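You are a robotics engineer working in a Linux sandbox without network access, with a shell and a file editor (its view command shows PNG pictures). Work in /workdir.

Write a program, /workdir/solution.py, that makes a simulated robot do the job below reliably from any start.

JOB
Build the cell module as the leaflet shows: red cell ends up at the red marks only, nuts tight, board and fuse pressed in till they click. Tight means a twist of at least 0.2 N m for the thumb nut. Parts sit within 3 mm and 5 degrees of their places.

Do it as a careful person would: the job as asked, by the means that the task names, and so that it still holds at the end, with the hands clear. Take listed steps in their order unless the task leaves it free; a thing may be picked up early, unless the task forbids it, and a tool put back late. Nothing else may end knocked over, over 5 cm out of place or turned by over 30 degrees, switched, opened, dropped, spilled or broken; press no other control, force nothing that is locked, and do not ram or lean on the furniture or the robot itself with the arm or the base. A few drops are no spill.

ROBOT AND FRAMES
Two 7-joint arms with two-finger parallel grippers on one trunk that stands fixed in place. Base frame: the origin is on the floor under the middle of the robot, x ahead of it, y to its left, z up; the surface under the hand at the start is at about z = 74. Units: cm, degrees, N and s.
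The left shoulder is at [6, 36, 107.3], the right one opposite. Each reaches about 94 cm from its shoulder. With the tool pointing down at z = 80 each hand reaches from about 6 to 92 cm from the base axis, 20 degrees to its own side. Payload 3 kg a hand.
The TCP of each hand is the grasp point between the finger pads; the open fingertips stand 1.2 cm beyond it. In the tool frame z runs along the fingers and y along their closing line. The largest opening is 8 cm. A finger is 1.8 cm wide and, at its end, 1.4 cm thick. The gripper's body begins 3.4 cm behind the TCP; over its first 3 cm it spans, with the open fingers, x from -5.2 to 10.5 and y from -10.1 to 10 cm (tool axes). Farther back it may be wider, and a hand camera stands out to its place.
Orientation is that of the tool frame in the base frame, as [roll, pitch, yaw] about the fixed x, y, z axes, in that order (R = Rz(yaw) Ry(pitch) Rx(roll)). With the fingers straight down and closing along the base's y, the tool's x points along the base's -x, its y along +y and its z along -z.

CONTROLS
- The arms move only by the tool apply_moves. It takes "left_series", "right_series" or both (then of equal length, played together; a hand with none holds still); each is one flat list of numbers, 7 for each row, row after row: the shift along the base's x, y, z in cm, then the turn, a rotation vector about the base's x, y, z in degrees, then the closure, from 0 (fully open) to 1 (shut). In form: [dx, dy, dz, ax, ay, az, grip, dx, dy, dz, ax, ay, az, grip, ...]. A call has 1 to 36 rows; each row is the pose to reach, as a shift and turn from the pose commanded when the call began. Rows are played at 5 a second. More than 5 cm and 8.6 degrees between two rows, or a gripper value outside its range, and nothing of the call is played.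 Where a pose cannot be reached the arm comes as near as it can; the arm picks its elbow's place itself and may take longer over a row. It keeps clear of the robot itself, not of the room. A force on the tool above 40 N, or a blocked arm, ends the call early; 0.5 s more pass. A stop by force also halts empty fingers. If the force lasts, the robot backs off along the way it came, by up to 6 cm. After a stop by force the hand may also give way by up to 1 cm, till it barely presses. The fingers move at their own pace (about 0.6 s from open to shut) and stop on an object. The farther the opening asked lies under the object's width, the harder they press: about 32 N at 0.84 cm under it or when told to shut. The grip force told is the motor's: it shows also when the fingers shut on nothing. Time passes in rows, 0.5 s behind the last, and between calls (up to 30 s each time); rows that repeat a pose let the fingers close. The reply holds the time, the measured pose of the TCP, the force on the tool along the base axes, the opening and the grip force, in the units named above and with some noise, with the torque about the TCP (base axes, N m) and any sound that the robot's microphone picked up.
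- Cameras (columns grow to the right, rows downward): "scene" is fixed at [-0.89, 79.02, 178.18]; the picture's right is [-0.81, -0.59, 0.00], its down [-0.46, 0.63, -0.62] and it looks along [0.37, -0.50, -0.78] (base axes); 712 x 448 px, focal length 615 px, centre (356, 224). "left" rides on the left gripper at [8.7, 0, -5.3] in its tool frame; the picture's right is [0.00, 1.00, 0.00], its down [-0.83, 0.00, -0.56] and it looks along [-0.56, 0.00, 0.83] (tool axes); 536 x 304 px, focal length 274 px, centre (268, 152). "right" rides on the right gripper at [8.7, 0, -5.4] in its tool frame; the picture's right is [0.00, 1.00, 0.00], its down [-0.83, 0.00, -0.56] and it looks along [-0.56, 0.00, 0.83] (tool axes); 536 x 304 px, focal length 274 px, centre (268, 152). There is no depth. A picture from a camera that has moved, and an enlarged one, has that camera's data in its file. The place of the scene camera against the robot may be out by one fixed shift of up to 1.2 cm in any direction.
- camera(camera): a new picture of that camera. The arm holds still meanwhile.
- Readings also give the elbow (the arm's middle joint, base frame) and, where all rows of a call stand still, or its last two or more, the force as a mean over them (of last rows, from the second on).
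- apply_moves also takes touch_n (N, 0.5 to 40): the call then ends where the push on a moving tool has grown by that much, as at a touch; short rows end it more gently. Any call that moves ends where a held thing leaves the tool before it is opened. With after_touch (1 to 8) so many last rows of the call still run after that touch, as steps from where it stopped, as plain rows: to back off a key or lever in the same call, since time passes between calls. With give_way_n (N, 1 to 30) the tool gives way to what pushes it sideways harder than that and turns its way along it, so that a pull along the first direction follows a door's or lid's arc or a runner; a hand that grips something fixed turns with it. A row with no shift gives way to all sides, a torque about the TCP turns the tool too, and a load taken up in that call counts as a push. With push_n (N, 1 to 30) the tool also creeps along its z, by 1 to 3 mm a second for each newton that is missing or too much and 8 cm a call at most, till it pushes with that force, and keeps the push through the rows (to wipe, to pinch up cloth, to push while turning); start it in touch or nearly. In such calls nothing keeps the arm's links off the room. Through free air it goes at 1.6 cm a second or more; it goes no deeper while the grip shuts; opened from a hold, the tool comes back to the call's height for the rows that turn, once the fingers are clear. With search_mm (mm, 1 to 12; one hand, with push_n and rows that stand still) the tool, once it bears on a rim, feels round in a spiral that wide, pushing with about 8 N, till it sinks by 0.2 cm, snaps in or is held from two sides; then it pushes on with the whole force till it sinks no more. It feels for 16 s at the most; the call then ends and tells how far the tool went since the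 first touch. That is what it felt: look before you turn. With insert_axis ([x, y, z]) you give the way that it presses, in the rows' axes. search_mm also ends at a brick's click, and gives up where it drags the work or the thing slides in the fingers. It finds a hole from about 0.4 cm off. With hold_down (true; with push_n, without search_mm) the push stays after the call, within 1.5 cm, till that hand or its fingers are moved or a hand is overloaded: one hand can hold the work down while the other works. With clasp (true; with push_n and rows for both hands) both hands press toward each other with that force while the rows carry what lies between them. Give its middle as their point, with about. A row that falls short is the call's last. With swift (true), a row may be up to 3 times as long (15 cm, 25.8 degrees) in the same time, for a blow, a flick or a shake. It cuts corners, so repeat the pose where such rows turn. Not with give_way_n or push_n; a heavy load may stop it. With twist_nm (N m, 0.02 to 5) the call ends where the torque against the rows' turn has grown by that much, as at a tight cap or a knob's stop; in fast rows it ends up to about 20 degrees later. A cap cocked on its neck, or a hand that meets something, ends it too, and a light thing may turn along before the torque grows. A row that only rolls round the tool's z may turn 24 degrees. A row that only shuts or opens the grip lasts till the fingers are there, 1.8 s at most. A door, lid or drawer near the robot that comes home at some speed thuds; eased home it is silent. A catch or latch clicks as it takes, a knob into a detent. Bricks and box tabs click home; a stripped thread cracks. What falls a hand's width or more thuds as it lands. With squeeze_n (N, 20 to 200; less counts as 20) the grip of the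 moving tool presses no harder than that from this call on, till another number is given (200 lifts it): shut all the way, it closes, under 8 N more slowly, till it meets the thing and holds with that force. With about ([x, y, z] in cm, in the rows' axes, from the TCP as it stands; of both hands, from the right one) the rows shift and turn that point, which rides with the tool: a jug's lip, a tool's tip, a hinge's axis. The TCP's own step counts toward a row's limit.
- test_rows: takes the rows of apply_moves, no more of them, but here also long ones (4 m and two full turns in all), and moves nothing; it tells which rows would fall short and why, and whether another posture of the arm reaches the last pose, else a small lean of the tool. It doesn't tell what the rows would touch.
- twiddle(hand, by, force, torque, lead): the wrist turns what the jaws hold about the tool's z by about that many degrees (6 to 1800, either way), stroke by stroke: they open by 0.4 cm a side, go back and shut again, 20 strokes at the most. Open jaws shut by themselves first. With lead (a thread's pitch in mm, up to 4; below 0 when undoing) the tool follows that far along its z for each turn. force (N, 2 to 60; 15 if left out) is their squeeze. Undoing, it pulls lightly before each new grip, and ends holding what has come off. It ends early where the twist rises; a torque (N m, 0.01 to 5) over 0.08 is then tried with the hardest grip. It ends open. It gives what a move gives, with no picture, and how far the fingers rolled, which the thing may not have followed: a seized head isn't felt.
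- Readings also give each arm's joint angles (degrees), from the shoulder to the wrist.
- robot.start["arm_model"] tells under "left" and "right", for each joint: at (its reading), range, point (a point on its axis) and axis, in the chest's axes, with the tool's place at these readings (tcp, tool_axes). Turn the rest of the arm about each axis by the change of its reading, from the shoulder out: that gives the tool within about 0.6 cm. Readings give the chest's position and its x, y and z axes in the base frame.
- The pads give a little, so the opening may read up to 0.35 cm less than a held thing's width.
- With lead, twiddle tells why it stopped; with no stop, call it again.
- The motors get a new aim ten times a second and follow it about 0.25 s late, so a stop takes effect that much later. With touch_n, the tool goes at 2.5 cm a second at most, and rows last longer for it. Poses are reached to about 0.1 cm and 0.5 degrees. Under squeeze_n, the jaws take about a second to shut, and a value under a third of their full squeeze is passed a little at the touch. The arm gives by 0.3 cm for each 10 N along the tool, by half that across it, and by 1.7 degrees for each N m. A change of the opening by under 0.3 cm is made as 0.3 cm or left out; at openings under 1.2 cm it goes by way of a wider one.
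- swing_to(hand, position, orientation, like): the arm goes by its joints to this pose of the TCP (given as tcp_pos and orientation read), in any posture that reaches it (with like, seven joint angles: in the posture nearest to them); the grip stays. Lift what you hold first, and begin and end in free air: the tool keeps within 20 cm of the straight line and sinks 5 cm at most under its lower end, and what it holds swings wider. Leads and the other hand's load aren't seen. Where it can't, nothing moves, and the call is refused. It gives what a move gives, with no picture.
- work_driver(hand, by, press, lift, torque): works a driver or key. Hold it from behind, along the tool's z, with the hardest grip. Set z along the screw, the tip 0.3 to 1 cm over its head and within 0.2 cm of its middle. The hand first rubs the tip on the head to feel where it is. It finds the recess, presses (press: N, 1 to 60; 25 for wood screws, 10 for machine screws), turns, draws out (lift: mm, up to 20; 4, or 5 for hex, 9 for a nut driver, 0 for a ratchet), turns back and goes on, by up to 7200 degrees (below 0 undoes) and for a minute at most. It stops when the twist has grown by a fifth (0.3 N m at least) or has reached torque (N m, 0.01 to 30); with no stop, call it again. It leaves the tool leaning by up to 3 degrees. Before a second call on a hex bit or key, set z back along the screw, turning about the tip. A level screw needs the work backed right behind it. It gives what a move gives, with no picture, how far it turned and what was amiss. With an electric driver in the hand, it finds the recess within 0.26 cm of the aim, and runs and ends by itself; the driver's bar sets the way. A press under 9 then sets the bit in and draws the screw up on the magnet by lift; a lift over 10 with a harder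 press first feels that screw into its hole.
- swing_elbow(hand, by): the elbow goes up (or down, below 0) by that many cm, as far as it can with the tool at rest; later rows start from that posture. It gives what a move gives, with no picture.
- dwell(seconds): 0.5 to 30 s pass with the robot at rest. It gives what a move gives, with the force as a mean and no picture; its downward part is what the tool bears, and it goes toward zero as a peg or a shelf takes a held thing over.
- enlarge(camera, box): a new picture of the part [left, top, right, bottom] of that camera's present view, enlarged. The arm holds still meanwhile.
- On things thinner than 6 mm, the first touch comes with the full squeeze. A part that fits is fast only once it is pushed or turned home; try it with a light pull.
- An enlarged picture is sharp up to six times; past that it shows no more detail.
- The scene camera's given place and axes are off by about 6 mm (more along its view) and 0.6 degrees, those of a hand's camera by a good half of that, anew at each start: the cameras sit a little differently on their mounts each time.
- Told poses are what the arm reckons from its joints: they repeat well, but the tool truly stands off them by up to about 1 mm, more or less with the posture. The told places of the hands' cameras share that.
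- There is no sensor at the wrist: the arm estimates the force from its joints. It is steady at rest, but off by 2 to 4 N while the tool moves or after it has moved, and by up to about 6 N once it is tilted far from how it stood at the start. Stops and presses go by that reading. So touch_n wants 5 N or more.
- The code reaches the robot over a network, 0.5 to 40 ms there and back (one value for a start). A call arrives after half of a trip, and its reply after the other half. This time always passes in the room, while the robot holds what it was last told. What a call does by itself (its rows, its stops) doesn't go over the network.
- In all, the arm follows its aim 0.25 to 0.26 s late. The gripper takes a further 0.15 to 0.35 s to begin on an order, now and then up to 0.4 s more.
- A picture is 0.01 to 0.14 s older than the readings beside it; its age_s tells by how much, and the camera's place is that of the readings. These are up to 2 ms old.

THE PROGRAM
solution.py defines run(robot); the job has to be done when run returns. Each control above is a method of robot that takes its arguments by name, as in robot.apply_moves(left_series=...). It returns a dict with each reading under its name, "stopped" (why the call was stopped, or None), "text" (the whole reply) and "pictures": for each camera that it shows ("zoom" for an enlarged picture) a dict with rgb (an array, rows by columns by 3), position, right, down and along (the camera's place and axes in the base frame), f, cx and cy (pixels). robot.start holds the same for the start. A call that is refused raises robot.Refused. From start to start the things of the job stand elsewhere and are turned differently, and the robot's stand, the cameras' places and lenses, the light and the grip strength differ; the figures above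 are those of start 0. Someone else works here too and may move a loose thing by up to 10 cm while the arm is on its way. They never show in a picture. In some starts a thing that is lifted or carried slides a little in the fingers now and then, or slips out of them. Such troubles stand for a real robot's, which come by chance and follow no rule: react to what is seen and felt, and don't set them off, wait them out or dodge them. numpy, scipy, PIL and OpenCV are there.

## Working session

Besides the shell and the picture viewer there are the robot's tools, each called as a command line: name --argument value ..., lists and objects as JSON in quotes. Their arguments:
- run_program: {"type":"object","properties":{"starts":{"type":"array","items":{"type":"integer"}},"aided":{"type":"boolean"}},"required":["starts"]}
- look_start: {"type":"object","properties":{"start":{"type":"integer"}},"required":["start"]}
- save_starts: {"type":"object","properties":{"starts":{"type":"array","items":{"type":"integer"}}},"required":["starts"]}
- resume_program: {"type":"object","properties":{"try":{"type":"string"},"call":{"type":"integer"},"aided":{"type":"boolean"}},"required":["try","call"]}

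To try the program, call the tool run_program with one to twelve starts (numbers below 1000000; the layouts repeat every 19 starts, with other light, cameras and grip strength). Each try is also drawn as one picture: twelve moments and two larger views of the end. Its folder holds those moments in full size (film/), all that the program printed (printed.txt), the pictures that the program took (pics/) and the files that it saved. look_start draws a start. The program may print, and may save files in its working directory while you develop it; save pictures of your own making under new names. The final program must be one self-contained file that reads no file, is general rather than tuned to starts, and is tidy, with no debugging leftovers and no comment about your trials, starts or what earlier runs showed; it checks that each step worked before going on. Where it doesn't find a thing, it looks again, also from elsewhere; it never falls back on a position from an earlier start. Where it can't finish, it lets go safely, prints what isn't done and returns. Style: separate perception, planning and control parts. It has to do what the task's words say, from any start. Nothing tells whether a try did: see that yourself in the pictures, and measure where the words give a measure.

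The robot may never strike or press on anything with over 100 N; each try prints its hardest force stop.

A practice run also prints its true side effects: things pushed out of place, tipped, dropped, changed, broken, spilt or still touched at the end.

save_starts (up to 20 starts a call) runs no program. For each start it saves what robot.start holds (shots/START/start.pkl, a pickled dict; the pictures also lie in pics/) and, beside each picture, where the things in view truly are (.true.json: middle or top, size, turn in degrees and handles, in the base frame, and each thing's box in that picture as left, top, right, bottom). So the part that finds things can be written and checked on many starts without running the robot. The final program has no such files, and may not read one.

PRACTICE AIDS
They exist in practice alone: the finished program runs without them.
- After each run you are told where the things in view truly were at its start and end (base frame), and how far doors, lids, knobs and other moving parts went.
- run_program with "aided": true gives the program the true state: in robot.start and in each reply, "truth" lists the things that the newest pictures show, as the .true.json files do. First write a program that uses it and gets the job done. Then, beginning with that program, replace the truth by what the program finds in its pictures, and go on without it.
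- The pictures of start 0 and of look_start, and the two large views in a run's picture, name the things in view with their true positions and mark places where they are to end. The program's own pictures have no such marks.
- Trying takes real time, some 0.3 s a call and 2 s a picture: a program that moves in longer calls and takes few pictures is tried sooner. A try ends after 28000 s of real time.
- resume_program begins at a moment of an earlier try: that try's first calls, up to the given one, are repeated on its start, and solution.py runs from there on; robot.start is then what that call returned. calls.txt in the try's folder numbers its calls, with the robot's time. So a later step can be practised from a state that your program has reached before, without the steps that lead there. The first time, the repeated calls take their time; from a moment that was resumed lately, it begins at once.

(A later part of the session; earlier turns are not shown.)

View /workdir/runs/084_start99/film.png

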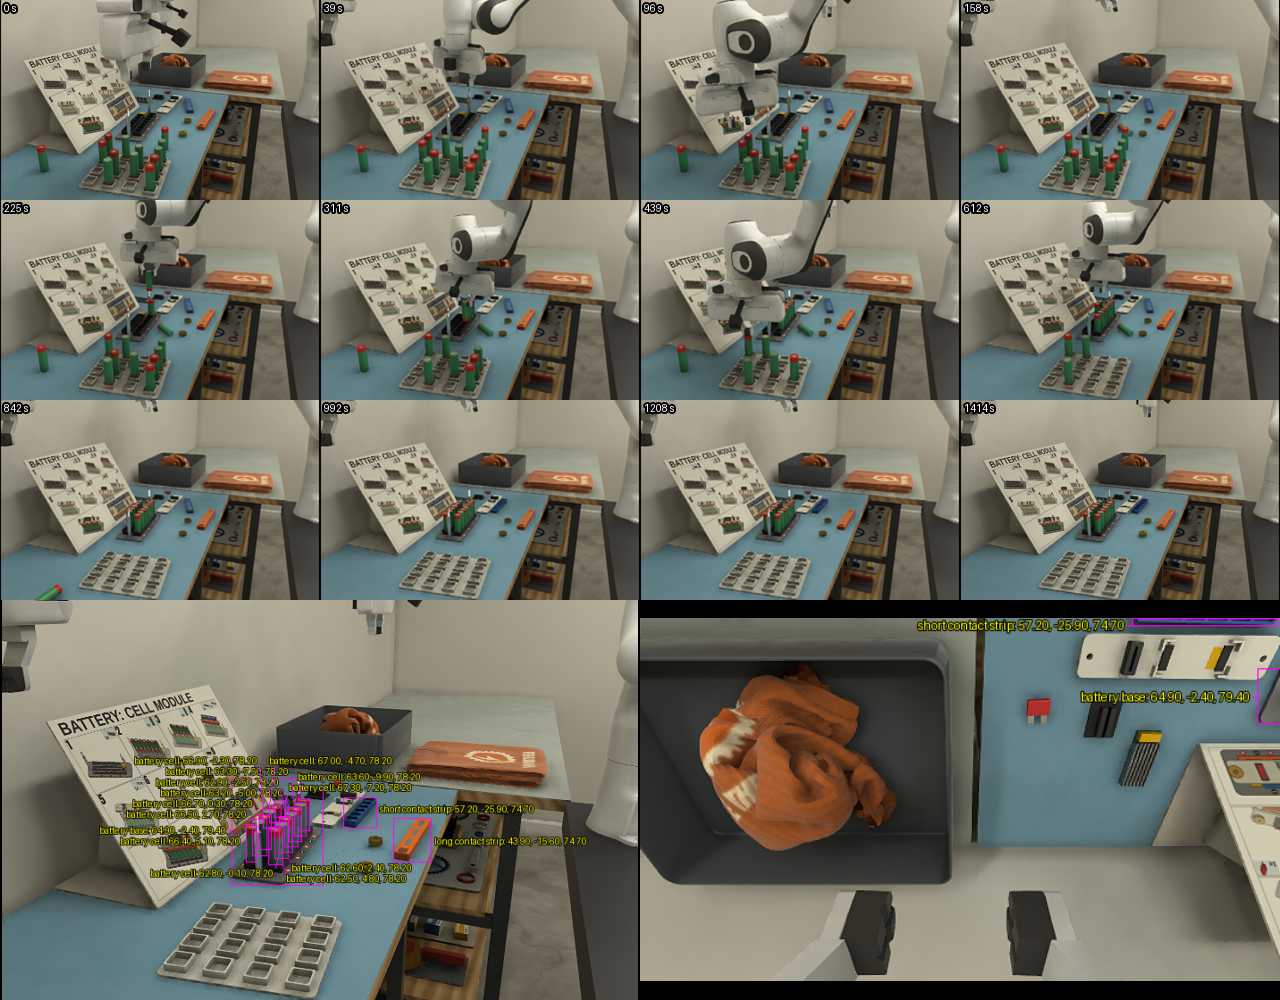

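```bash
cd /workdir; cat src/30_survey.py; ls runs/084_start99/ | head -80 | tr '\n' ' '; ls runs/084_start99/pics/*.png | tail -5
```

```text
# ======================================================================================
# Perception: finding the things on the table
# ======================================================================================

GRID = 3.0  # map cells in a cm
MAP_LOW, MAP_HIGH = np.array([12.0, -80.0]), np.array([105.0, 70.0])
LEAST_GAIN = 0.15
Layer = namedtuple("Layer", "paint upward height weights")


class Thing(Body):
    def __init__(self, kind, pose):
        super().__init__(kind.shape, pose)
        self.kind, self.seat, self.astray, self.fast = kind, None, False, False


def likeness(colours, paint, upward=1.0):
    """From 1 for the own colour of a paint, given by index, down to 0 for one that it cannot show."""
    alike = np.exp(-0.5 * np.square((colours - shaded(paint, upward)) / PAINT_SPREAD[paint]).sum(-1))
    return np.where(paint == PAINT_INDEX["unknown"], np.float32(0.4), alike)


def balanced(picture):
    """The picture's colours with the light's strength and cast taken out, going by the table."""
    colours = picture.colours[::4, ::4].reshape(-1, 3)
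    nominal = colour_space(PAINTS["table"][0])
    table = nominal
    for width in (0.2, 0.12, 0.1):
        alike = np.linalg.norm(colours[:, 1:] - table[1:], axis=1) < width
        if alike.mean() < 0.03:
            return picture.colours
        table = np.median(colours[alike], axis=0)
    return picture.colours - table + nominal


class Canvas:
    """A picture, with how well the things drawn into it so far explain each of its pixels."""

    def __init__(self, picture, stride=1):
        self.picture, self.stride, self.eye = picture, stride, picture.pose[:3, 3]
        self.colours = balanced(picture)[::stride, ::stride]
        self.pixels = np.dstack(np.meshgrid(*(np.arange(0, count, stride) + 0.5 for count in picture.size)))
        self.rays = picture.rays(self.pixels)
        self.depth = (TABLE_Z - self.eye[2]) / np.minimum(self.rays[..., 2], -1e-3)
        self.explained = likeness(self.colours, PAINT_INDEX["table"])
        self.open = np.ones(self.depth.shape, np.float32)
        for rider in picture.riders:
            self.draw(rider, screen=True)

    def render(self, body):
        """The pixels where the body would show, with its depth and its likeness there."""
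        corners = self.picture.project(apply(body.pose, body.shape.bounds))
        low, high = (np.clip(end / self.stride, 0, self.depth.shape[::-1]).astype(int)
                     for end in (corners.min(0), corners.max(0) + self.stride))
        rows, columns = (grid.ravel() for grid in np.mgrid[low[1]:high[1], low[0]:high[0]])
        back = inverse(body.pose)
        depth, paint, normal = body.shape.cast(apply(back, self.eye), self.rays[rows, columns] @ back[:3, :3].T)
        front = depth < self.depth[rows, columns]
        where = rows[front], columns[front]
        return where, depth[front], likeness(self.colours[where], paint[front], normal[front] @ body.pose[2, :3])

    def draw(self, body, screen=False):
        """Adds a body. Nothing is searched for where a screen shows."""
        where, depth, alike = self.render(body)
        self.depth[where], self.explained[where] = depth, alike
        if screen:
            self.open[where], self.explained[where] = 0.0, np.maximum(alike, 0.3)

    def rewards(self, paints):
        """For each pixel, how much better each of the paints would explain it."""
        return np.dstack([likeness(self.colours, paint, 0.7) - self.explained for paint in paints])

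    def sight(self, points):
        """The rows and columns of points, and whether the camera would see them there."""
        pixels = self.picture.project(points)
        columns, rows = np.moveaxis(np.clip(pixels / self.stride, 0, np.array(self.depth.shape[::-1]) - 1).astype(int), -1, 0)
        near = np.square(points - self.eye).sum(-1) < np.square(self.depth[rows, columns] + 0.2)
        return rows, columns, near & self.picture.shows(pixels)


def gain(canvases, body, mean=True):
    """How much better its pixels are explained with the body than without."""
    total, count = 0.0, 0
    for canvas in canvases:
        where, _, alike = canvas.render(body)
        total, count = total + (alike - canvas.explained[where]).sum(), count + len(alike)
    return total / max(count, 100) if mean else total


def hunt(canvases, body, spreads, count=1200):
    """The pose that explains the pictures best, of many drawn ever more closely round the best so far."""
    random, (points, paints, normals) = np.random.default_rng(0), body.shape.skin
    used, layer = np.unique(paints, return_inverse=True)
    rewards, poses = [canvas.rewards(used) for canvas in canvases], body.pose[None]
    for scale in 0.65 ** np.arange(9):
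        steps = scale * random.multivariate_normal(np.zeros(6), spreads, count)
        changes = np.tile(np.eye(4), (count, 1, 1))
        changes[:, :3, :3], changes[:, :3, 3] = Rotation.from_rotvec(steps[:, 3:], degrees=True).as_matrix(), steps[:, :3]
        poses = np.vstack([poses, poses[np.arange(count) % len(poses)] @ changes])
        axes = poses[:, :3, :3].transpose(0, 2, 1)
        spots, facing, scores = points @ axes + poses[:, None, :3, 3], normals @ axes, 0.0
        for canvas, reward in zip(canvases, rewards):
            (rows, columns, seen), back = canvas.sight(spots), canvas.eye - spots
            area = np.maximum((back * facing).sum(-1), 0) / np.square(back).sum(-1) ** 1.5 * canvas.picture.focal ** 2
            worth = reward[rows, columns, layer]
            scores = scores + (seen * area * np.maximum(worth, (1.1 - scale) * worth)).sum(1)
        poses = poses[np.argsort(-scores)[:40]]
    return poses[0]


class Finder:
    """Searches a top view, made of several pictures, for things that those drawn so far leave unexplained."""

    def __init__(self, pictures, stride=1):
        self.pictures, self.canvases, self.drawn = pictures, [Canvas(picture, stride) for picture in pictures], []
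        self.low, self.high = MAP_LOW, MAP_HIGH

    def top_view(self, images, height):
        """The mean of one image for each picture, laid flat at a height over the table; rows run along y."""
        xs, ys = np.meshgrid(*(np.arange(low, high, 1 / GRID) for low, high in zip(self.low, self.high)))
        points = np.dstack([xs, ys, np.full_like(xs, TABLE_Z + height)])
        total, weight = 0.0, 0.0
        for canvas, image in zip(self.canvases, images):
            where = (canvas.picture.project(points) - 0.5).astype(np.float32)
            total = total + cv2.remap(image * canvas.open, where, None, cv2.INTER_LINEAR)
            weight = weight + cv2.remap(canvas.open, where, None, cv2.INTER_LINEAR)
        return total / np.maximum(weight, 1.0)

    def find_table(self):
        """Narrows the search to the table top, and gives its near right and far left corners."""
        seen = (self.top_view([canvas.explained for canvas in self.canvases], 0.0) > 0.3).astype(np.uint8)
        seen = cv2.morphologyEx(seen, cv2.MORPH_OPEN, np.ones((5, 5), np.uint8))
        count, _, stats, _ = cv2.connectedComponentsWithStats(seen)
        pieces = stats[1:count][stats[1:count, cv2.CC_STAT_AREA] > 150 * GRID ** 2]
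        if not len(pieces):
            raise Lost("the table")
        self.narrow(*(self.low + corner / GRID for corner in (pieces[:, :2].min(0), (pieces[:, :2] + pieces[:, 2:4]).max(0))))
        return self.low, self.high

    def narrow(self, low, high):
        self.low, self.high = low, high
        for canvas in self.canvases:
            spots = canvas.picture.on_level(canvas.pixels, TABLE_Z)[..., :2]
            canvas.explained[((spots < low) | (spots > high)).any(-1)] = 0.3

    def add(self, body, screen=False):
        self.drawn.append(body)
        for canvas in self.canvases:
            canvas.draw(body, screen)

    def candidates(self, kind, rest, most):
        """The poses at which the kind's top view, resting in that way, fits best."""
        layers = top_layers(kind, rest)
        views = [self.top_view([likeness(canvas.colours, layer.paint, layer.upward) - canvas.explained
                                for canvas in self.canvases], layer.height) for layer in layers]
        size = len(layers[0].weights)
        span = 360 if tilt_of(rest) % 180 > 1 else kind.symmetry
        yaws = np.arange(0, max(span, 1), min(15.0, np.degrees(0.8 / kind.shape.radius)))
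        if kind is LEAFLET:
            yaws = np.arange(-12.0, 13.0, 2.0)
        scores = []
        for yaw in yaws:
            spin = cv2.getRotationMatrix2D((size // 2, size // 2), -yaw, 1.0)
            kernels = [cv2.warpAffine(np.float32(layer.weights), spin, (size, size)) for layer in layers]
            scores.append(sum(cv2.filter2D(view, -1, kernel, borderType=cv2.BORDER_CONSTANT)
                              for view, kernel in zip(views, kernels)))
        scores = np.array(scores)
        peaks = np.argwhere((scores == maximum_filter(scores, 5, mode="wrap")) & (scores > 0.08))
        peaks = peaks[np.argsort(-scores[tuple(peaks.T)])][:most]
        return [flat_pose(*(self.low + np.array([column, row]) / GRID), yaws[turned]) @ rest for turned, row, column in peaks]

    def find(self, kind, count, floor=lambda pose: 0.0, guesses=(), least_share=0.25):
        """Up to count things of a kind. floor gives the height of what lies under a pose."""
        poses = [raised(pose, floor(pose)) for rest in kind.rests for pose in self.candidates(kind, rest, 2 * count + 3)]
        gains = {thing: gain(self.canvases, thing) for thing in (Thing(kind, pose) for pose in [*poses, *guesses])}
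        found, fitted = [], set()
        while gains and len(found) < count:
            thing = max(gains, key=lambda one: gains[one] + 0.1 * (one not in fitted))
            if gains[thing] < (LEAST_GAIN if thing in fitted else LEAST_GAIN / 2):
                del gains[thing]
            elif thing not in fitted:
                fitted.add(thing)
                reach, rounds = (1.5, 8) if kind is LEAFLET else (0.6, 4)
                share = fit(self.pictures, {thing: resting_doubt(thing, reach)}, self.drawn, reach, rounds)
                thing.agreement = share  #D
                gains[thing] = gain(self.canvases, thing) * (share > least_share and self.has_room(thing))
            else:
                if kind.symmetry == 360 and gain(self.canvases, Thing(kind, thing.pose @ turn(z=180))) > gains[thing]:
                    thing.pose = thing.pose @ turn(z=180)
                found.append(thing)
                self.add(thing, screen=kind is LEAFLET)
                thing.gain = gains[thing]  #D
                del gains[thing]
                for other in gains:
                    if length(other.position - thing.position) < 12 and len(found) < count and gains[other]:
                        gains[other] = gain(self.canvases, other) * (separation(other, thing) > -0.5)
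        return found

    def has_room(self, thing):
        """Whether a thing would stand on the table there, and not in another thing."""
        middle = outline(thing).mean(0)[:2]
        return ((middle > self.low - 1) & (middle < self.high + 1)).all() and all(separation(thing, other) > -1.0 for other in self.drawn)

    def hot_spots(self, kind, most):
        """The points over the table where the pictures agree best on an unexplained patch of the kind's colours."""
        paints, counts = np.unique(kind.shape.skin[1], return_counts=True)
        axes = [np.arange(low, high) for low, high in zip([*self.low, TABLE_Z + 0.5], [*self.high, TABLE_Z + 13])]
        points, scores = np.stack(np.meshgrid(*axes, indexing="ij"), -1), 0.0
        for canvas in self.canvases:
            rows, columns, seen = canvas.sight(points)
            reward = canvas.rewards(paints[counts > 0.15 * counts.sum()]).max(-1)
            scores = scores + seen * np.maximum(reward, 0.3 * reward)[rows, columns]
        scores = gaussian_filter(scores, 0.7)
        peaks = (scores == maximum_filter(scores, 5)) & (scores > 0.1)
        return points[peaks][np.argsort(-scores[peaks])][:most]

    def best_flip(self, thing, bias=1.0):
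        """The thing, or a like one turned over or round if that fits better by more than the bias."""
        middle = shift(*(thing.shape.low + thing.shape.high) / 2)
        flips = [turn(y=180), turn(x=180), turn(z=180)][:3 if thing.kind.symmetry == 360 else 1]
        rivals = [Thing(thing.kind, thing.pose @ middle @ flip @ inverse(middle)) for flip in flips]
        for rival in rivals:
            rival.astray = thing.astray
            fit(self.pictures, {rival: resting_doubt(rival, 0.4)}, self.drawn, reach=0.6, rounds=6)
        self.ratios = [gain(self.canvases, rival, mean=False) / gain(self.canvases, thing, mean=False) for rival in rivals]  #D
        return max([thing, *rivals], key=lambda one: gain(self.canvases, one, mean=False) * (bias if one is thing else 1.0))

    def best_near(self, thing, shift_doubt, turn_doubt):
        """A like thing at whatever pose near its own fits best, whichever way up."""
        found = Thing(thing.kind, hunt(self.canvases, thing, np.diag(np.square([shift_doubt] * 3 + [turn_doubt] * 3))))
        found.astray = True
        fit(self.pictures, {found: resting_doubt(found, 0.3)}, self.drawn, reach=0.4, rounds=6)
        return self.best_flip(found)

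    def find_astray(self, kind, guesses):
        """A thing that may have fallen anywhere and lie anyhow, or None. guesses are doubtful finds of it."""
        rivals = [self.best_near(Thing(kind, shift(*spot)), 0.8 + kind.shape.radius / 4, 100.0) for spot in self.hot_spots(kind, 2)]
        scores = {thing: gain(self.canvases, thing, mean=False) * (1.15 if thing in guesses else 1.0)
                  for thing in [*rivals, *guesses] if gain(self.canvases, thing) > LEAST_GAIN}
        thing = max(scores, key=scores.get, default=None)
        print("   astray", kind.name, [(t in guesses, np.round(t.position, 1), round(tilt_of(t.pose)), round(v), round(agreement(self.pictures, [t], self.drawn), 2)) for t, v in scores.items()])  #D
        if thing:
            self.add(thing)
        return thing


def is_lying(thing):
    """Whether a thing has fallen over; a cell that leans counts, too."""
    return abs(tilt_of(thing.pose) - 90) < (78 if thing.kind is CELL else 45)


def is_upright(thing):
    """Whether a thing stands as it will be mounted; a cell may do so on either end."""
    return not is_lying(thing) and (thing.kind is CELL or tilt_of(thing.pose) < 25)


def keep_on_table(thing):
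    """Lifts a thing that was measured too deep."""
    thing.pose = raised(thing.pose, max(0.0, TABLE_Z - 0.05 - lowest(thing)))


def resting_doubt(thing, reach):
    """The doubt about a thing at rest; one that has fallen may be propped on something."""
    height, tilt = (0.25, 5.0) if is_lying(thing) or thing.astray else (0.06, 0.3)
    return doubt(thing.pose, [reach, reach, height, tilt, tilt, 6.0])


def top_layers(kind, rest):
    """The kind as seen from above, in layers of one paint and height each.

    A last layer rings it and counts against it, so that a part is not found inside a larger patch of its colour.
    """
    reach = int(np.linalg.norm(apply(rest, kind.shape.wire)[:, :2], axis=1).max() * GRID) + 4
    xs, ys = np.mgrid[-reach:reach + 1, -reach:reach + 1][::-1] / GRID
    back, eye = inverse(rest), 1000 * UP
    rays = unit(np.column_stack([xs.ravel(), ys.ravel(), np.zeros(xs.size)]) - eye)
    depth, paints, _ = kind.shape.cast(apply(back, eye), rays @ back[:3, :3].T)
    covered = np.isfinite(depth).reshape(xs.shape)
    heights = np.where(covered, (eye[2] + np.nan_to_num(depth, posinf=0) * rays[:, 2]).reshape(xs.shape), np.inf)
    paints, layers = paints.reshape(xs.shape), []
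    ceiling = 7.5 if kind is LEAFLET else 13.5
    for paint, level in itertools.product(np.unique(paints[covered]), np.arange(0, ceiling, 1.5)):
        mask = (paints == paint) & (heights >= level) & (heights < level + 1.5)
        if mask.sum() > 0.01 * covered.sum():
            layers.append(Layer(paint, 1.0, heights[mask].mean(), mask))
    if kind is CELL and heights.min() > 3:
        core = np.hypot(xs, ys) < 0.8
        layers += [Layer(PAINT_INDEX["green"], 0.0, height, core) for height in (2.2, 3.5, 4.8)]
    area = sum(layer.weights.sum() for layer in layers)
    ring = cv2.dilate(np.uint8(heights < ceiling), np.ones((7, 7), np.uint8)).astype(bool) & ~covered
    against = max(layers, key=lambda layer: layer.weights.sum())._replace(weights=-0.3 * ring / ring.sum())
    if kind is LEAFLET:
        against = against._replace(height=0.0, weights=3 * against.weights)
    return [layer._replace(weights=layer.weights / area) for layer in layers] + [against]
calls.txt film film.png fit001.pkl fit002.pkl fit003.pkl fit004.pkl fit005.pkl fit006.pkl fit007.pkl fit008.pkl fit009.pkl fit010.pkl fit011.pkl fit012.pkl fit013.pkl fit014.pkl fit015.pkl fit016.pkl fit017.pkl fit018.pkl fit019.pkl fit020.pkl fit021.pkl fit022.pkl fit023.pkl fit024.pkl fit025.pkl fit026.pkl fit027.pkl fit028.pkl fit029.pkl fit030.pkl fit031.pkl fit032.pkl fit033.pkl fit034.pkl fit035.pkl fit036.pkl fit037.pkl fit038.pkl fit039.pkl fit040.pkl fit041.pkl fit042.pkl fit043.pkl fit044.pkl fit045.pkl fit046.pkl fit047.pkl fit048.pkl fit049.pkl fit050.pkl fit051.pkl fit052.pkl fit053.pkl fit054.pkl fit055.pkl fit056.pkl fit057.pkl fit058.pkl fit059.pkl fit060.pkl fit061.pkl fit062.pkl fit063.pkl fit064.pkl fit065.pkl fit066.pkl fit067.pkl fit068.pkl fit069.pkl fit070.pkl fit071.pkl fit072.pkl fit073.pkl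 fit074.pkl fit075.pkl fit076.pkl fit077.pkl runs/084_start99/pics/854_right.png
runs/084_start99/pics/857_right.png
runs/084_start99/pics/861_zoom.png
runs/084_start99/pics/864_zoom.png
runs/084_start99/pics/867_zoom.png
```

```bash
cd /workdir; cat src/12_parts.py; sed -n 95,188p src/40_scene.py
```

```text
PITCH, ROW_Y, POCKET_FLOOR, POCKET_RIM = 2.48, 1.955, 0.6, 2.0
STUD_X, BAR_Z, STUD_TOP, THREAD_PITCH = 10.22, 8.52, 10.8, 0.1
CELL_LENGTH, CELL_RADIUS, CELL_FOOT = 7.0, 1.04, 0.73
STRIP_HEIGHT, STRIP_WIDTH = 1.38, 2.78
BAR_HEIGHT, BAR_WIDTH, BOARD_X, PAD_TOP, HOLDER_X, HOLDER_TOP = 0.9, 4.82, -2.03, 1.13, 5.59, 2.1
NUT_HEIGHT, NUT_RADIUS, BOARD_HEIGHT, BOARD_WIDTH = 1.4, 1.27, 1.3, 3.4
FUSE_WIDTH, FUSE_HEIGHT, FUSE_THICKNESS, BLADE_LENGTH = 2.9, 2.0, 0.9, 1.1
TRAY_FLOOR, STAND_TOP = 0.4, 1.56

Pocket = namedtuple("Pocket", "x y red_up")
POCKETS = [Pocket((place - 3) * PITCH, y, place % 2 == 0)
           for y, count in ((-ROW_Y, 7), (ROW_Y, 6)) for place in range(count)]


def base_prisms():
    """x runs toward the end with the yellow key, and the key is on the short row's side."""
    prisms = [*blunt(box(-11.6, 11.6, -4.58, 4.58, 0.0, POCKET_FLOOR, "plate", corner=1.0)),
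              box(6.48, 8.52, 0.94, 2.98, POCKET_FLOOR, 2.04, "yellow", corner=0.12)]
    inner, outer = 1.14, 1.36
    for x, y, red_up in POCKETS:
        prisms += [disc(x, y, 0.65, CELL_FOOT - FILM, CELL_FOOT, "plate"),
                   disc(x, np.sign(y) * 3.95, 0.5, 0.68, 0.68 + FILM, "red" if red_up else "black"),
                   box(x + inner, x + outer, y - inner, y + inner, POCKET_FLOOR, POCKET_RIM, "wall")]
        prisms += blunt(disc(x, y, 1.03, 0.68, 0.68 + FILM, "red" if red_up else "wall"))
    for y, last in ((-ROW_Y, 3 * PITCH), (ROW_Y, 2 * PITCH)):
        first = -3 * PITCH
        prisms += [box(first - outer, last + outer, y - outer, y - inner, POCKET_FLOOR, POCKET_RIM, "wall"),
                   box(first - outer, last + outer, y + inner, y + outer, POCKET_FLOOR, POCKET_RIM, "wall"),
                   box(first - outer, first - inner, y - inner, y + inner, POCKET_FLOOR, POCKET_RIM, "wall")]
    for x in (-STUD_X, STUD_X):
        prisms += [disc(x, 0, 0.53, POCKET_FLOOR, BAR_Z, "steel"), disc(x, 0, 0.32, BAR_Z, STUD_TOP, "steel")]
    return prisms


def cell_prisms():
    """The origin is the cell's middle, and z points to its red end."""
    return [disc(0, 0, CELL_RADIUS, -3.49, 2.34, "green"), disc(0, 0, CELL_RADIUS, 2.34, 3.5, "red"),
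            disc(0, 0, 0.79, -3.49 - FILM, -3.49, "silver"), *blunt(disc(0, 0, 0.5, 3.5, 3.5 + FILM, "silver"))]


def strip_prisms(half, first_link, paint):
    prisms = [box(-half, half, -STRIP_WIDTH / 2, STRIP_WIDTH / 2, 0.0, STRIP_HEIGHT - 0.04, paint, corner=0.1)]
    for x in first_link + 2 * PITCH * np.arange(3):
        prisms.append(box(x - 1.78, x + 1.78, -0.52, 0.52, STRIP_HEIGHT - 0.04, STRIP_HEIGHT, "silver", corner=0.51))
    return prisms


def long_strip_prisms():
    """x points away from the end with the copper square."""
    square = box(-8.3, -6.6, -0.85, 0.85, STRIP_HEIGHT - 0.04, STRIP_HEIGHT, "copper")
    return strip_prisms(8.8, -1.5 * PITCH, "orange") + blunt(square)


def bar_prisms():
    """x points to the end with the fuse holder."""
    top = BAR_HEIGHT
    prisms = [box(-11.35, 11.35, -BAR_WIDTH / 2, BAR_WIDTH / 2, 0.0, top, "white", corner=0.8),
              box(-5.94, -4.97, -1.39, 1.39, top, PAD_TOP, "black"), box(0.9, 1.87, -1.39, 1.39, top, PAD_TOP, "black"),
              box(-4.97, -3.89, -1.15, 1.15, top, top + FILM, "yellow"),
              box(HOLDER_X - 0.67, HOLDER_X + 0.67, -1.78, 1.78, top, HOLDER_TOP, "black", corner=0.15),
              box(HOLDER_X - 0.16, HOLDER_X + 0.16, -1.35, 1.35, HOLDER_TOP, HOLDER_TOP + FILM, "hole")]
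    prisms += [disc(x, 0, 0.35, top, top + FILM, "hole") for x in (-STUD_X, STUD_X)]
    for along, across in itertools.product((-1, 1), repeat=2):
        for (x0, x1), (y0, y1) in (((4.26, 4.56), (0.8, 2.05)), ((3.2, 4.26), (1.75, 2.05))):
            prisms += blunt(box(*sorted(BOARD_X + along * np.array([x0, x1])), *sorted([across * y0, across * y1]),
                                top, 1.74, "white"))
    return prisms


def board_prisms():
    """x points away from the yellow connector."""
    half = BOARD_WIDTH / 2
    return [box(-4.19, 4.19, -half, half, 0.0, 0.19, "pcb"), box(-2.58, 4.19, -half, half, 0.19, BOARD_HEIGHT, "fins"),
            box(-4.01, -2.89, -1.39, 1.39, 0.19, 1.07, "yellow", corner=0.08)]


def fuse_prisms():
    """The origin is where the blades leave the body; they point along -z."""
    return [box(-1.44, 1.44, -0.43, 0.43, 0.03, FUSE_HEIGHT - 0.03, "red", corner=0.1),
            box(0.46, 1.24, -0.04, 0.04, -BLADE_LENGTH, 0.03, "silver"),
            box(-1.24, -0.46, -0.04, 0.04, -BLADE_LENGTH, 0.03, "silver")]


def stand_prisms():
    """The slot for the fuse runs along x."""
    return [box(-2.49, 2.49, -1.97, 1.97, 0.0, 0.35, "black"),
            box(-1.97, 1.97, 0.21, 0.88, 0.35, STAND_TOP, "black"), box(-1.97, 1.97, -0.88, -0.21, 0.35, STAND_TOP, "black")]


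def nut_prisms():
    return [disc(0, 0, NUT_RADIUS, 0.46, NUT_HEIGHT, "brass"), disc(0, 0, 0.33, -FILM, NUT_HEIGHT + FILM, "hole"),
            *blunt(disc(0, 0, 0.7, 0.0, 0.46, "brass"))]


def tray_prisms():
    prisms = [box(-9.74, 9.74, -8.23, 8.23, 0.0, TRAY_FLOOR, "tray", corner=0.6)]
    for x, y in itertools.product(np.arange(-7.5, 8, 5), np.arange(-6, 7, 4)):
        prisms += [box(x + a, x + b, y + c, y + d, TRAY_FLOOR, 1.5, "rim") for a, b, c, d in
                   ((-1.45, 1.45, -1.45, -1.15), (-1.45, 1.45, 1.15, 1.45), (-1.45, -1.15, -1.15, 1.15), (1.15, 1.45, -1.15, 1.15))]
    return prisms


def leaflet_prisms():
    """The origin is the middle of its foot. It leans back toward x, and the space under it counts as filled."""
    return [box(0.0, 0.3, -21.1, 21.1, 0.15, 31.5, "paper", pose=turn(y=29.5)),
            Prism(np.array([(0.3, 0.0), (16.0, 0.0), (16.0, 27.4)]), -21.0, 21.0, "unknown", turn(x=90))]


class Kind:
    """A sort of thing: its shape, how many there are, and the turns in which it can rest.

    symmetry is the smallest turn about its own z that leaves it the same; 0 stands for any turn.
    """

    def __init__(self, name, prisms, count=1, symmetry=360, rests=(np.eye(4),), spacing=0.2):
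        self.name, self.count, self.symmetry = name, count, symmetry
        self.shape = Shape(prisms, spacing)
        self.rests = [raised(rest, -apply(rest, self.shape.wire)[:, 2].min()) for rest in rests]


LEAFLET = Kind("leaflet", leaflet_prisms(), spacing=0.5)
BASE = Kind("base", base_prisms(), spacing=0.25)
TRAY = Kind("tray", tray_prisms(), symmetry=180, spacing=0.4)
BAR = Kind("clamp bar", bar_prisms())
LONG_STRIP = Kind("long strip", long_strip_prisms())
SHORT_STRIP = Kind("short strip", strip_prisms(7.55, -2 * PITCH, "blue"), symmetry=180)
CELL = Kind("cell", cell_prisms(), count=len(POCKETS), symmetry=0, rests=[np.eye(4), turn(x=180), turn(y=90)])
BOARD = Kind("board", board_prisms(), spacing=0.15)
STAND = Kind("fuse stand", stand_prisms(), symmetry=180, spacing=0.12)
FUSE = Kind("fuse", fuse_prisms(), symmetry=180, rests=[turn(x=90)], spacing=0.1)
NUT = Kind("nut", nut_prisms(), count=2, symmetry=0, spacing=0.12)
PARTS = (BAR, LONG_STRIP, SHORT_STRIP, CELL, BOARD, FUSE, NUT)


def finger_prisms(opening, margin=0.0):
    """The two fingers in the tool frame: each a pad, and a root that flares outward behind it."""
    tip, thick, half = 1.2 + margin, 1.4 + margin, 0.9 + margin
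    pad = np.array([(0.0, tip), (0.0, -0.5), (thick, -0.5), (thick, tip)])
    root = np.array([(0.0, -0.5), (0.0, -3.4), (thick + 1.2, -3.4), (thick + 1.2, -2.2), (thick, -0.5)])
    return [Prism(outline, -half, half, "unknown", turn(z=side) @ shift(x=opening / 2 - margin / 2) @ turn(x=90))
            for side in (90, -90) for outline in (pad, root)]


def pad_prisms():
    """The black pads of the wide open fingers and their white backs, as the hand's own camera sees them."""
    root = np.array([(4.96, -0.39), (5.86, -3.4), (6.6, -3.4), (6.6, -2.2), (5.4, -0.39)])
    prisms = []
    for side in (1, -1):
        inner, pad, back = (box(-1.08, 0.88, *sorted((side * y0, side * y1)), -0.39, 1.03, paint)
                            for y0, y1, paint in ((3.9, 4.4, "black"), (4.4, 4.96, "black"), (4.96, 5.4, "white")))
        prisms += [pad, *blunt(inner, back, Prism(root, -0.9, 0.88, "white", turn(z=90 * side) @ turn(x=90)))]
    return prisms


def hand_prisms(opening, margin):
    """The fingers, and with a margin the palm, its box, the camera on its stalk and the wrist."""
    blocks = [(-2.2, 2.2, 10.1, -8.0, -3.4, 1.2), (-3.2, 3.2, 9.6, -10.5, -6.4, 2.5), (-5.2, -2.2, 1.8, -10.0, -4.55, 0.0),
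              (2.2, 7.5, 1.2, -8.5, -5.8, 0.0), (-6.0, 6.0, 6.0, -28.0, -10.5, 5.0)]
    camera = np.array([(9.55, -4.7), (7.5, -6.0), (7.5, -7.8), (10.5, -7.8), (10.5, -6.2)]) + margin * np.array([0.5, 1.0])
    return finger_prisms(opening) + [Prism(camera, -2.2 - margin, 2.2 + margin, "unknown", turn(x=90))] + [
        box(x0 - margin, x1 + margin, -half - margin, half + margin, low - margin, high + margin, "unknown", corner)
        for x0, x1, half, low, high, corner in blocks]
        if self.base and module.pose[:3, 0] @ self.base.pose[:3, 0] < 0:  # the close looks tell its ends apart better
            module.pose = module.pose @ turn(z=180)
        self.base = Thing(BASE, module.pose)
        self.keep_together(self.base)
        return finder

    def read(self, pictures):
        """Finds everything anew that is not mounted."""
        finder = self.read_frame(pictures)
        self.tray = next(iter(finder.find(TRAY, 1)), None)
        before, self.loose, self.shunned = self.loose, [], []
        for kind in (BAR, LONG_STRIP, SHORT_STRIP, CELL, BOARD, STAND, FUSE, NUT):
            guesses = [self.stand.pose @ shift(z=STAND_TOP)] if kind is FUSE and self.stand else []
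            guesses += [thing.pose for thing in before if thing.kind is kind and not thing.astray]
            found = finder.find(kind, self.missing(kind), self.floor, guesses) if self.missing(kind) else []
            if kind is STAND:
                self.stand = next(iter(found), None)
            else:
                self.loose += found
        print("   shares", np.array([agreement(pictures, [thing], self.things()) for thing in self.loose]))  #D
        doubtful = [thing for thing in self.loose if agreement(pictures, [thing], self.things()) < 0.55]
        self.loose = [thing for thing in self.loose if thing not in doubtful]
        finder = self.finder(pictures)
        for kind in PARTS:
            for _ in range(self.missing(kind)):
                thing = finder.find_astray(kind, [thing for thing in doubtful if thing.kind is kind and thing not in self.loose])
                self.loose += [thing] if thing else []
        for thing in self.loose:
            keep_on_table(thing)

    def missing(self, kind):
        return kind.count - sum(thing.kind is kind for thing in [*self.mounted, *self.loose])

    def finder(self, pictures, *without, stride=1):
        """A search in which the known things are already drawn."""
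        finder = Finder(pictures, stride)
        finder.narrow(self.low, self.high)
        for thing in self.things(*without):
            finder.add(thing, screen=thing is self.leaflet)
        return finder

    def fit_mount(self, mount, pictures, gauges):
        """Fits a camera's mount together with the base, from several beginnings, and gives the best agreement."""
        base, (x, y, _), yaw = self.base, self.base.position, yaw_of(self.base.pose)
        spreads, results = {base: [0.5, 0.5, 0.1, 0.1, 0.1, 1.0], mount: MOUNT_DOUBT}, []
        for reach, aside, spin in itertools.product((0.7, 1.2, 1.8), (0.0, 0.5, -0.5), (0, 180)):
            base.pose, mount.pose = flat_pose(x + aside, y + aside, yaw + spin), np.eye(4)
            fit(pictures, spreads, self.things(), reach, rounds=8, gauges=gauges)
            results.append((fit(pictures, spreads, self.things(), reach=0.1, rounds=3, gauges=gauges), base.pose, mount.pose))
        print("   mounts", np.array([result[0] for result in results]))  #D
        share, pose, mount.pose = max(results, key=lambda result: result[0])
        base.pose = flat_pose(*pose[:2, 3], yaw_of(pose))
        return share

    def fit_held(self, picture, load, tool, widely):
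        """Fits a thing between the fingers of the tool, and gives the agreement. To search widely is to try what
        it may have slid or swung to as well; that has to fit better, and to account for as much of the picture."""
        def fit_from(pose):
            load.pose = pose
            spreads = doubt(inverse(tool) @ pose, [0.08, 0.03, 0.15, 0.3, 1.5, 0.3], pivot=0.4 * UP)
            return fit([picture], {load: spreads}, self.things(), reach=0.2, rounds=8), load.pose

        def covered(pose):
            return max(gain(canvases, Body(load.shape, pose), mean=False), 1.0)

        expected, size = load.pose, load.shape.high - load.shape.low
        if not widely:
            return fit_from(expected)[0]
        canvases = self.finder([picture], stride=3).canvases
        slides = [tool[:3, :3] @ [x, 0.0, z] for x in np.arange(-1.25, 1.3, 0.25) for z in np.arange(-0.5, 1.3, 0.25)]
        slides += [step * expected[:3, size.argmax()] for step in np.arange(-0.7, 0.7, 0.3 / size.max()) * size.max()]
        slid = sorted((shift(*slide) @ expected for slide in slides),
                      key=lambda pose: -covered(pose) * agreement([picture], [Body(load.shape, pose)], self.things(), 0.1))
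        swung = hunt(canvases, load, doubt(inverse(tool) @ expected, [0.6, 0.03, 1.2, 0.5, 12.0, 0.5], pivot=0.4 * UP))
        results = [fit_from(pose) for pose in (expected, *slid[:6], swung)]
        most = max(covered(pose) for _, pose in results)
        scores = [share * min(1.2 * covered(pose) / most, 1.0) - min(0.12 * length(pose[:3, 3] - expected[:3, 3]), 0.2)
                  - length(rotation_between(expected, pose)) / 200 for share, pose in results]
        load.pose = results[np.argmax(scores)][1]
        return max(scores)

    def strange_area(self, picture, middle, radius):
        """The largest patch of table round a point, in square cm, that shows something where the scene has nothing."""
        canvas = Canvas(picture, stride=2)
        table_depth = canvas.depth.copy()
        for thing in self.things():
            canvas.draw(thing)
        spots = picture.on_level(canvas.pixels, TABLE_Z)[..., :2]
        bare = (canvas.depth == table_depth) & ((spots > self.low + 1) & (spots < self.high - 1)).all(-1) & (table_depth < 40)
        bare = cv2.erode(np.uint8(bare), np.ones((7, 7), np.uint8)) * (np.linalg.norm(spots - middle[:2], axis=-1) < radius)
        strange = cv2.morphologyEx(bare * (canvas.explained < 0.04), cv2.MORPH_OPEN, np.ones((3, 3), np.uint8))
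        count, labels = cv2.connectedComponents(strange)
        areas = np.square(table_depth * canvas.stride / picture.focal)
        return max((areas[labels == label].sum() for label in range(1, count)), default=0.0)
```

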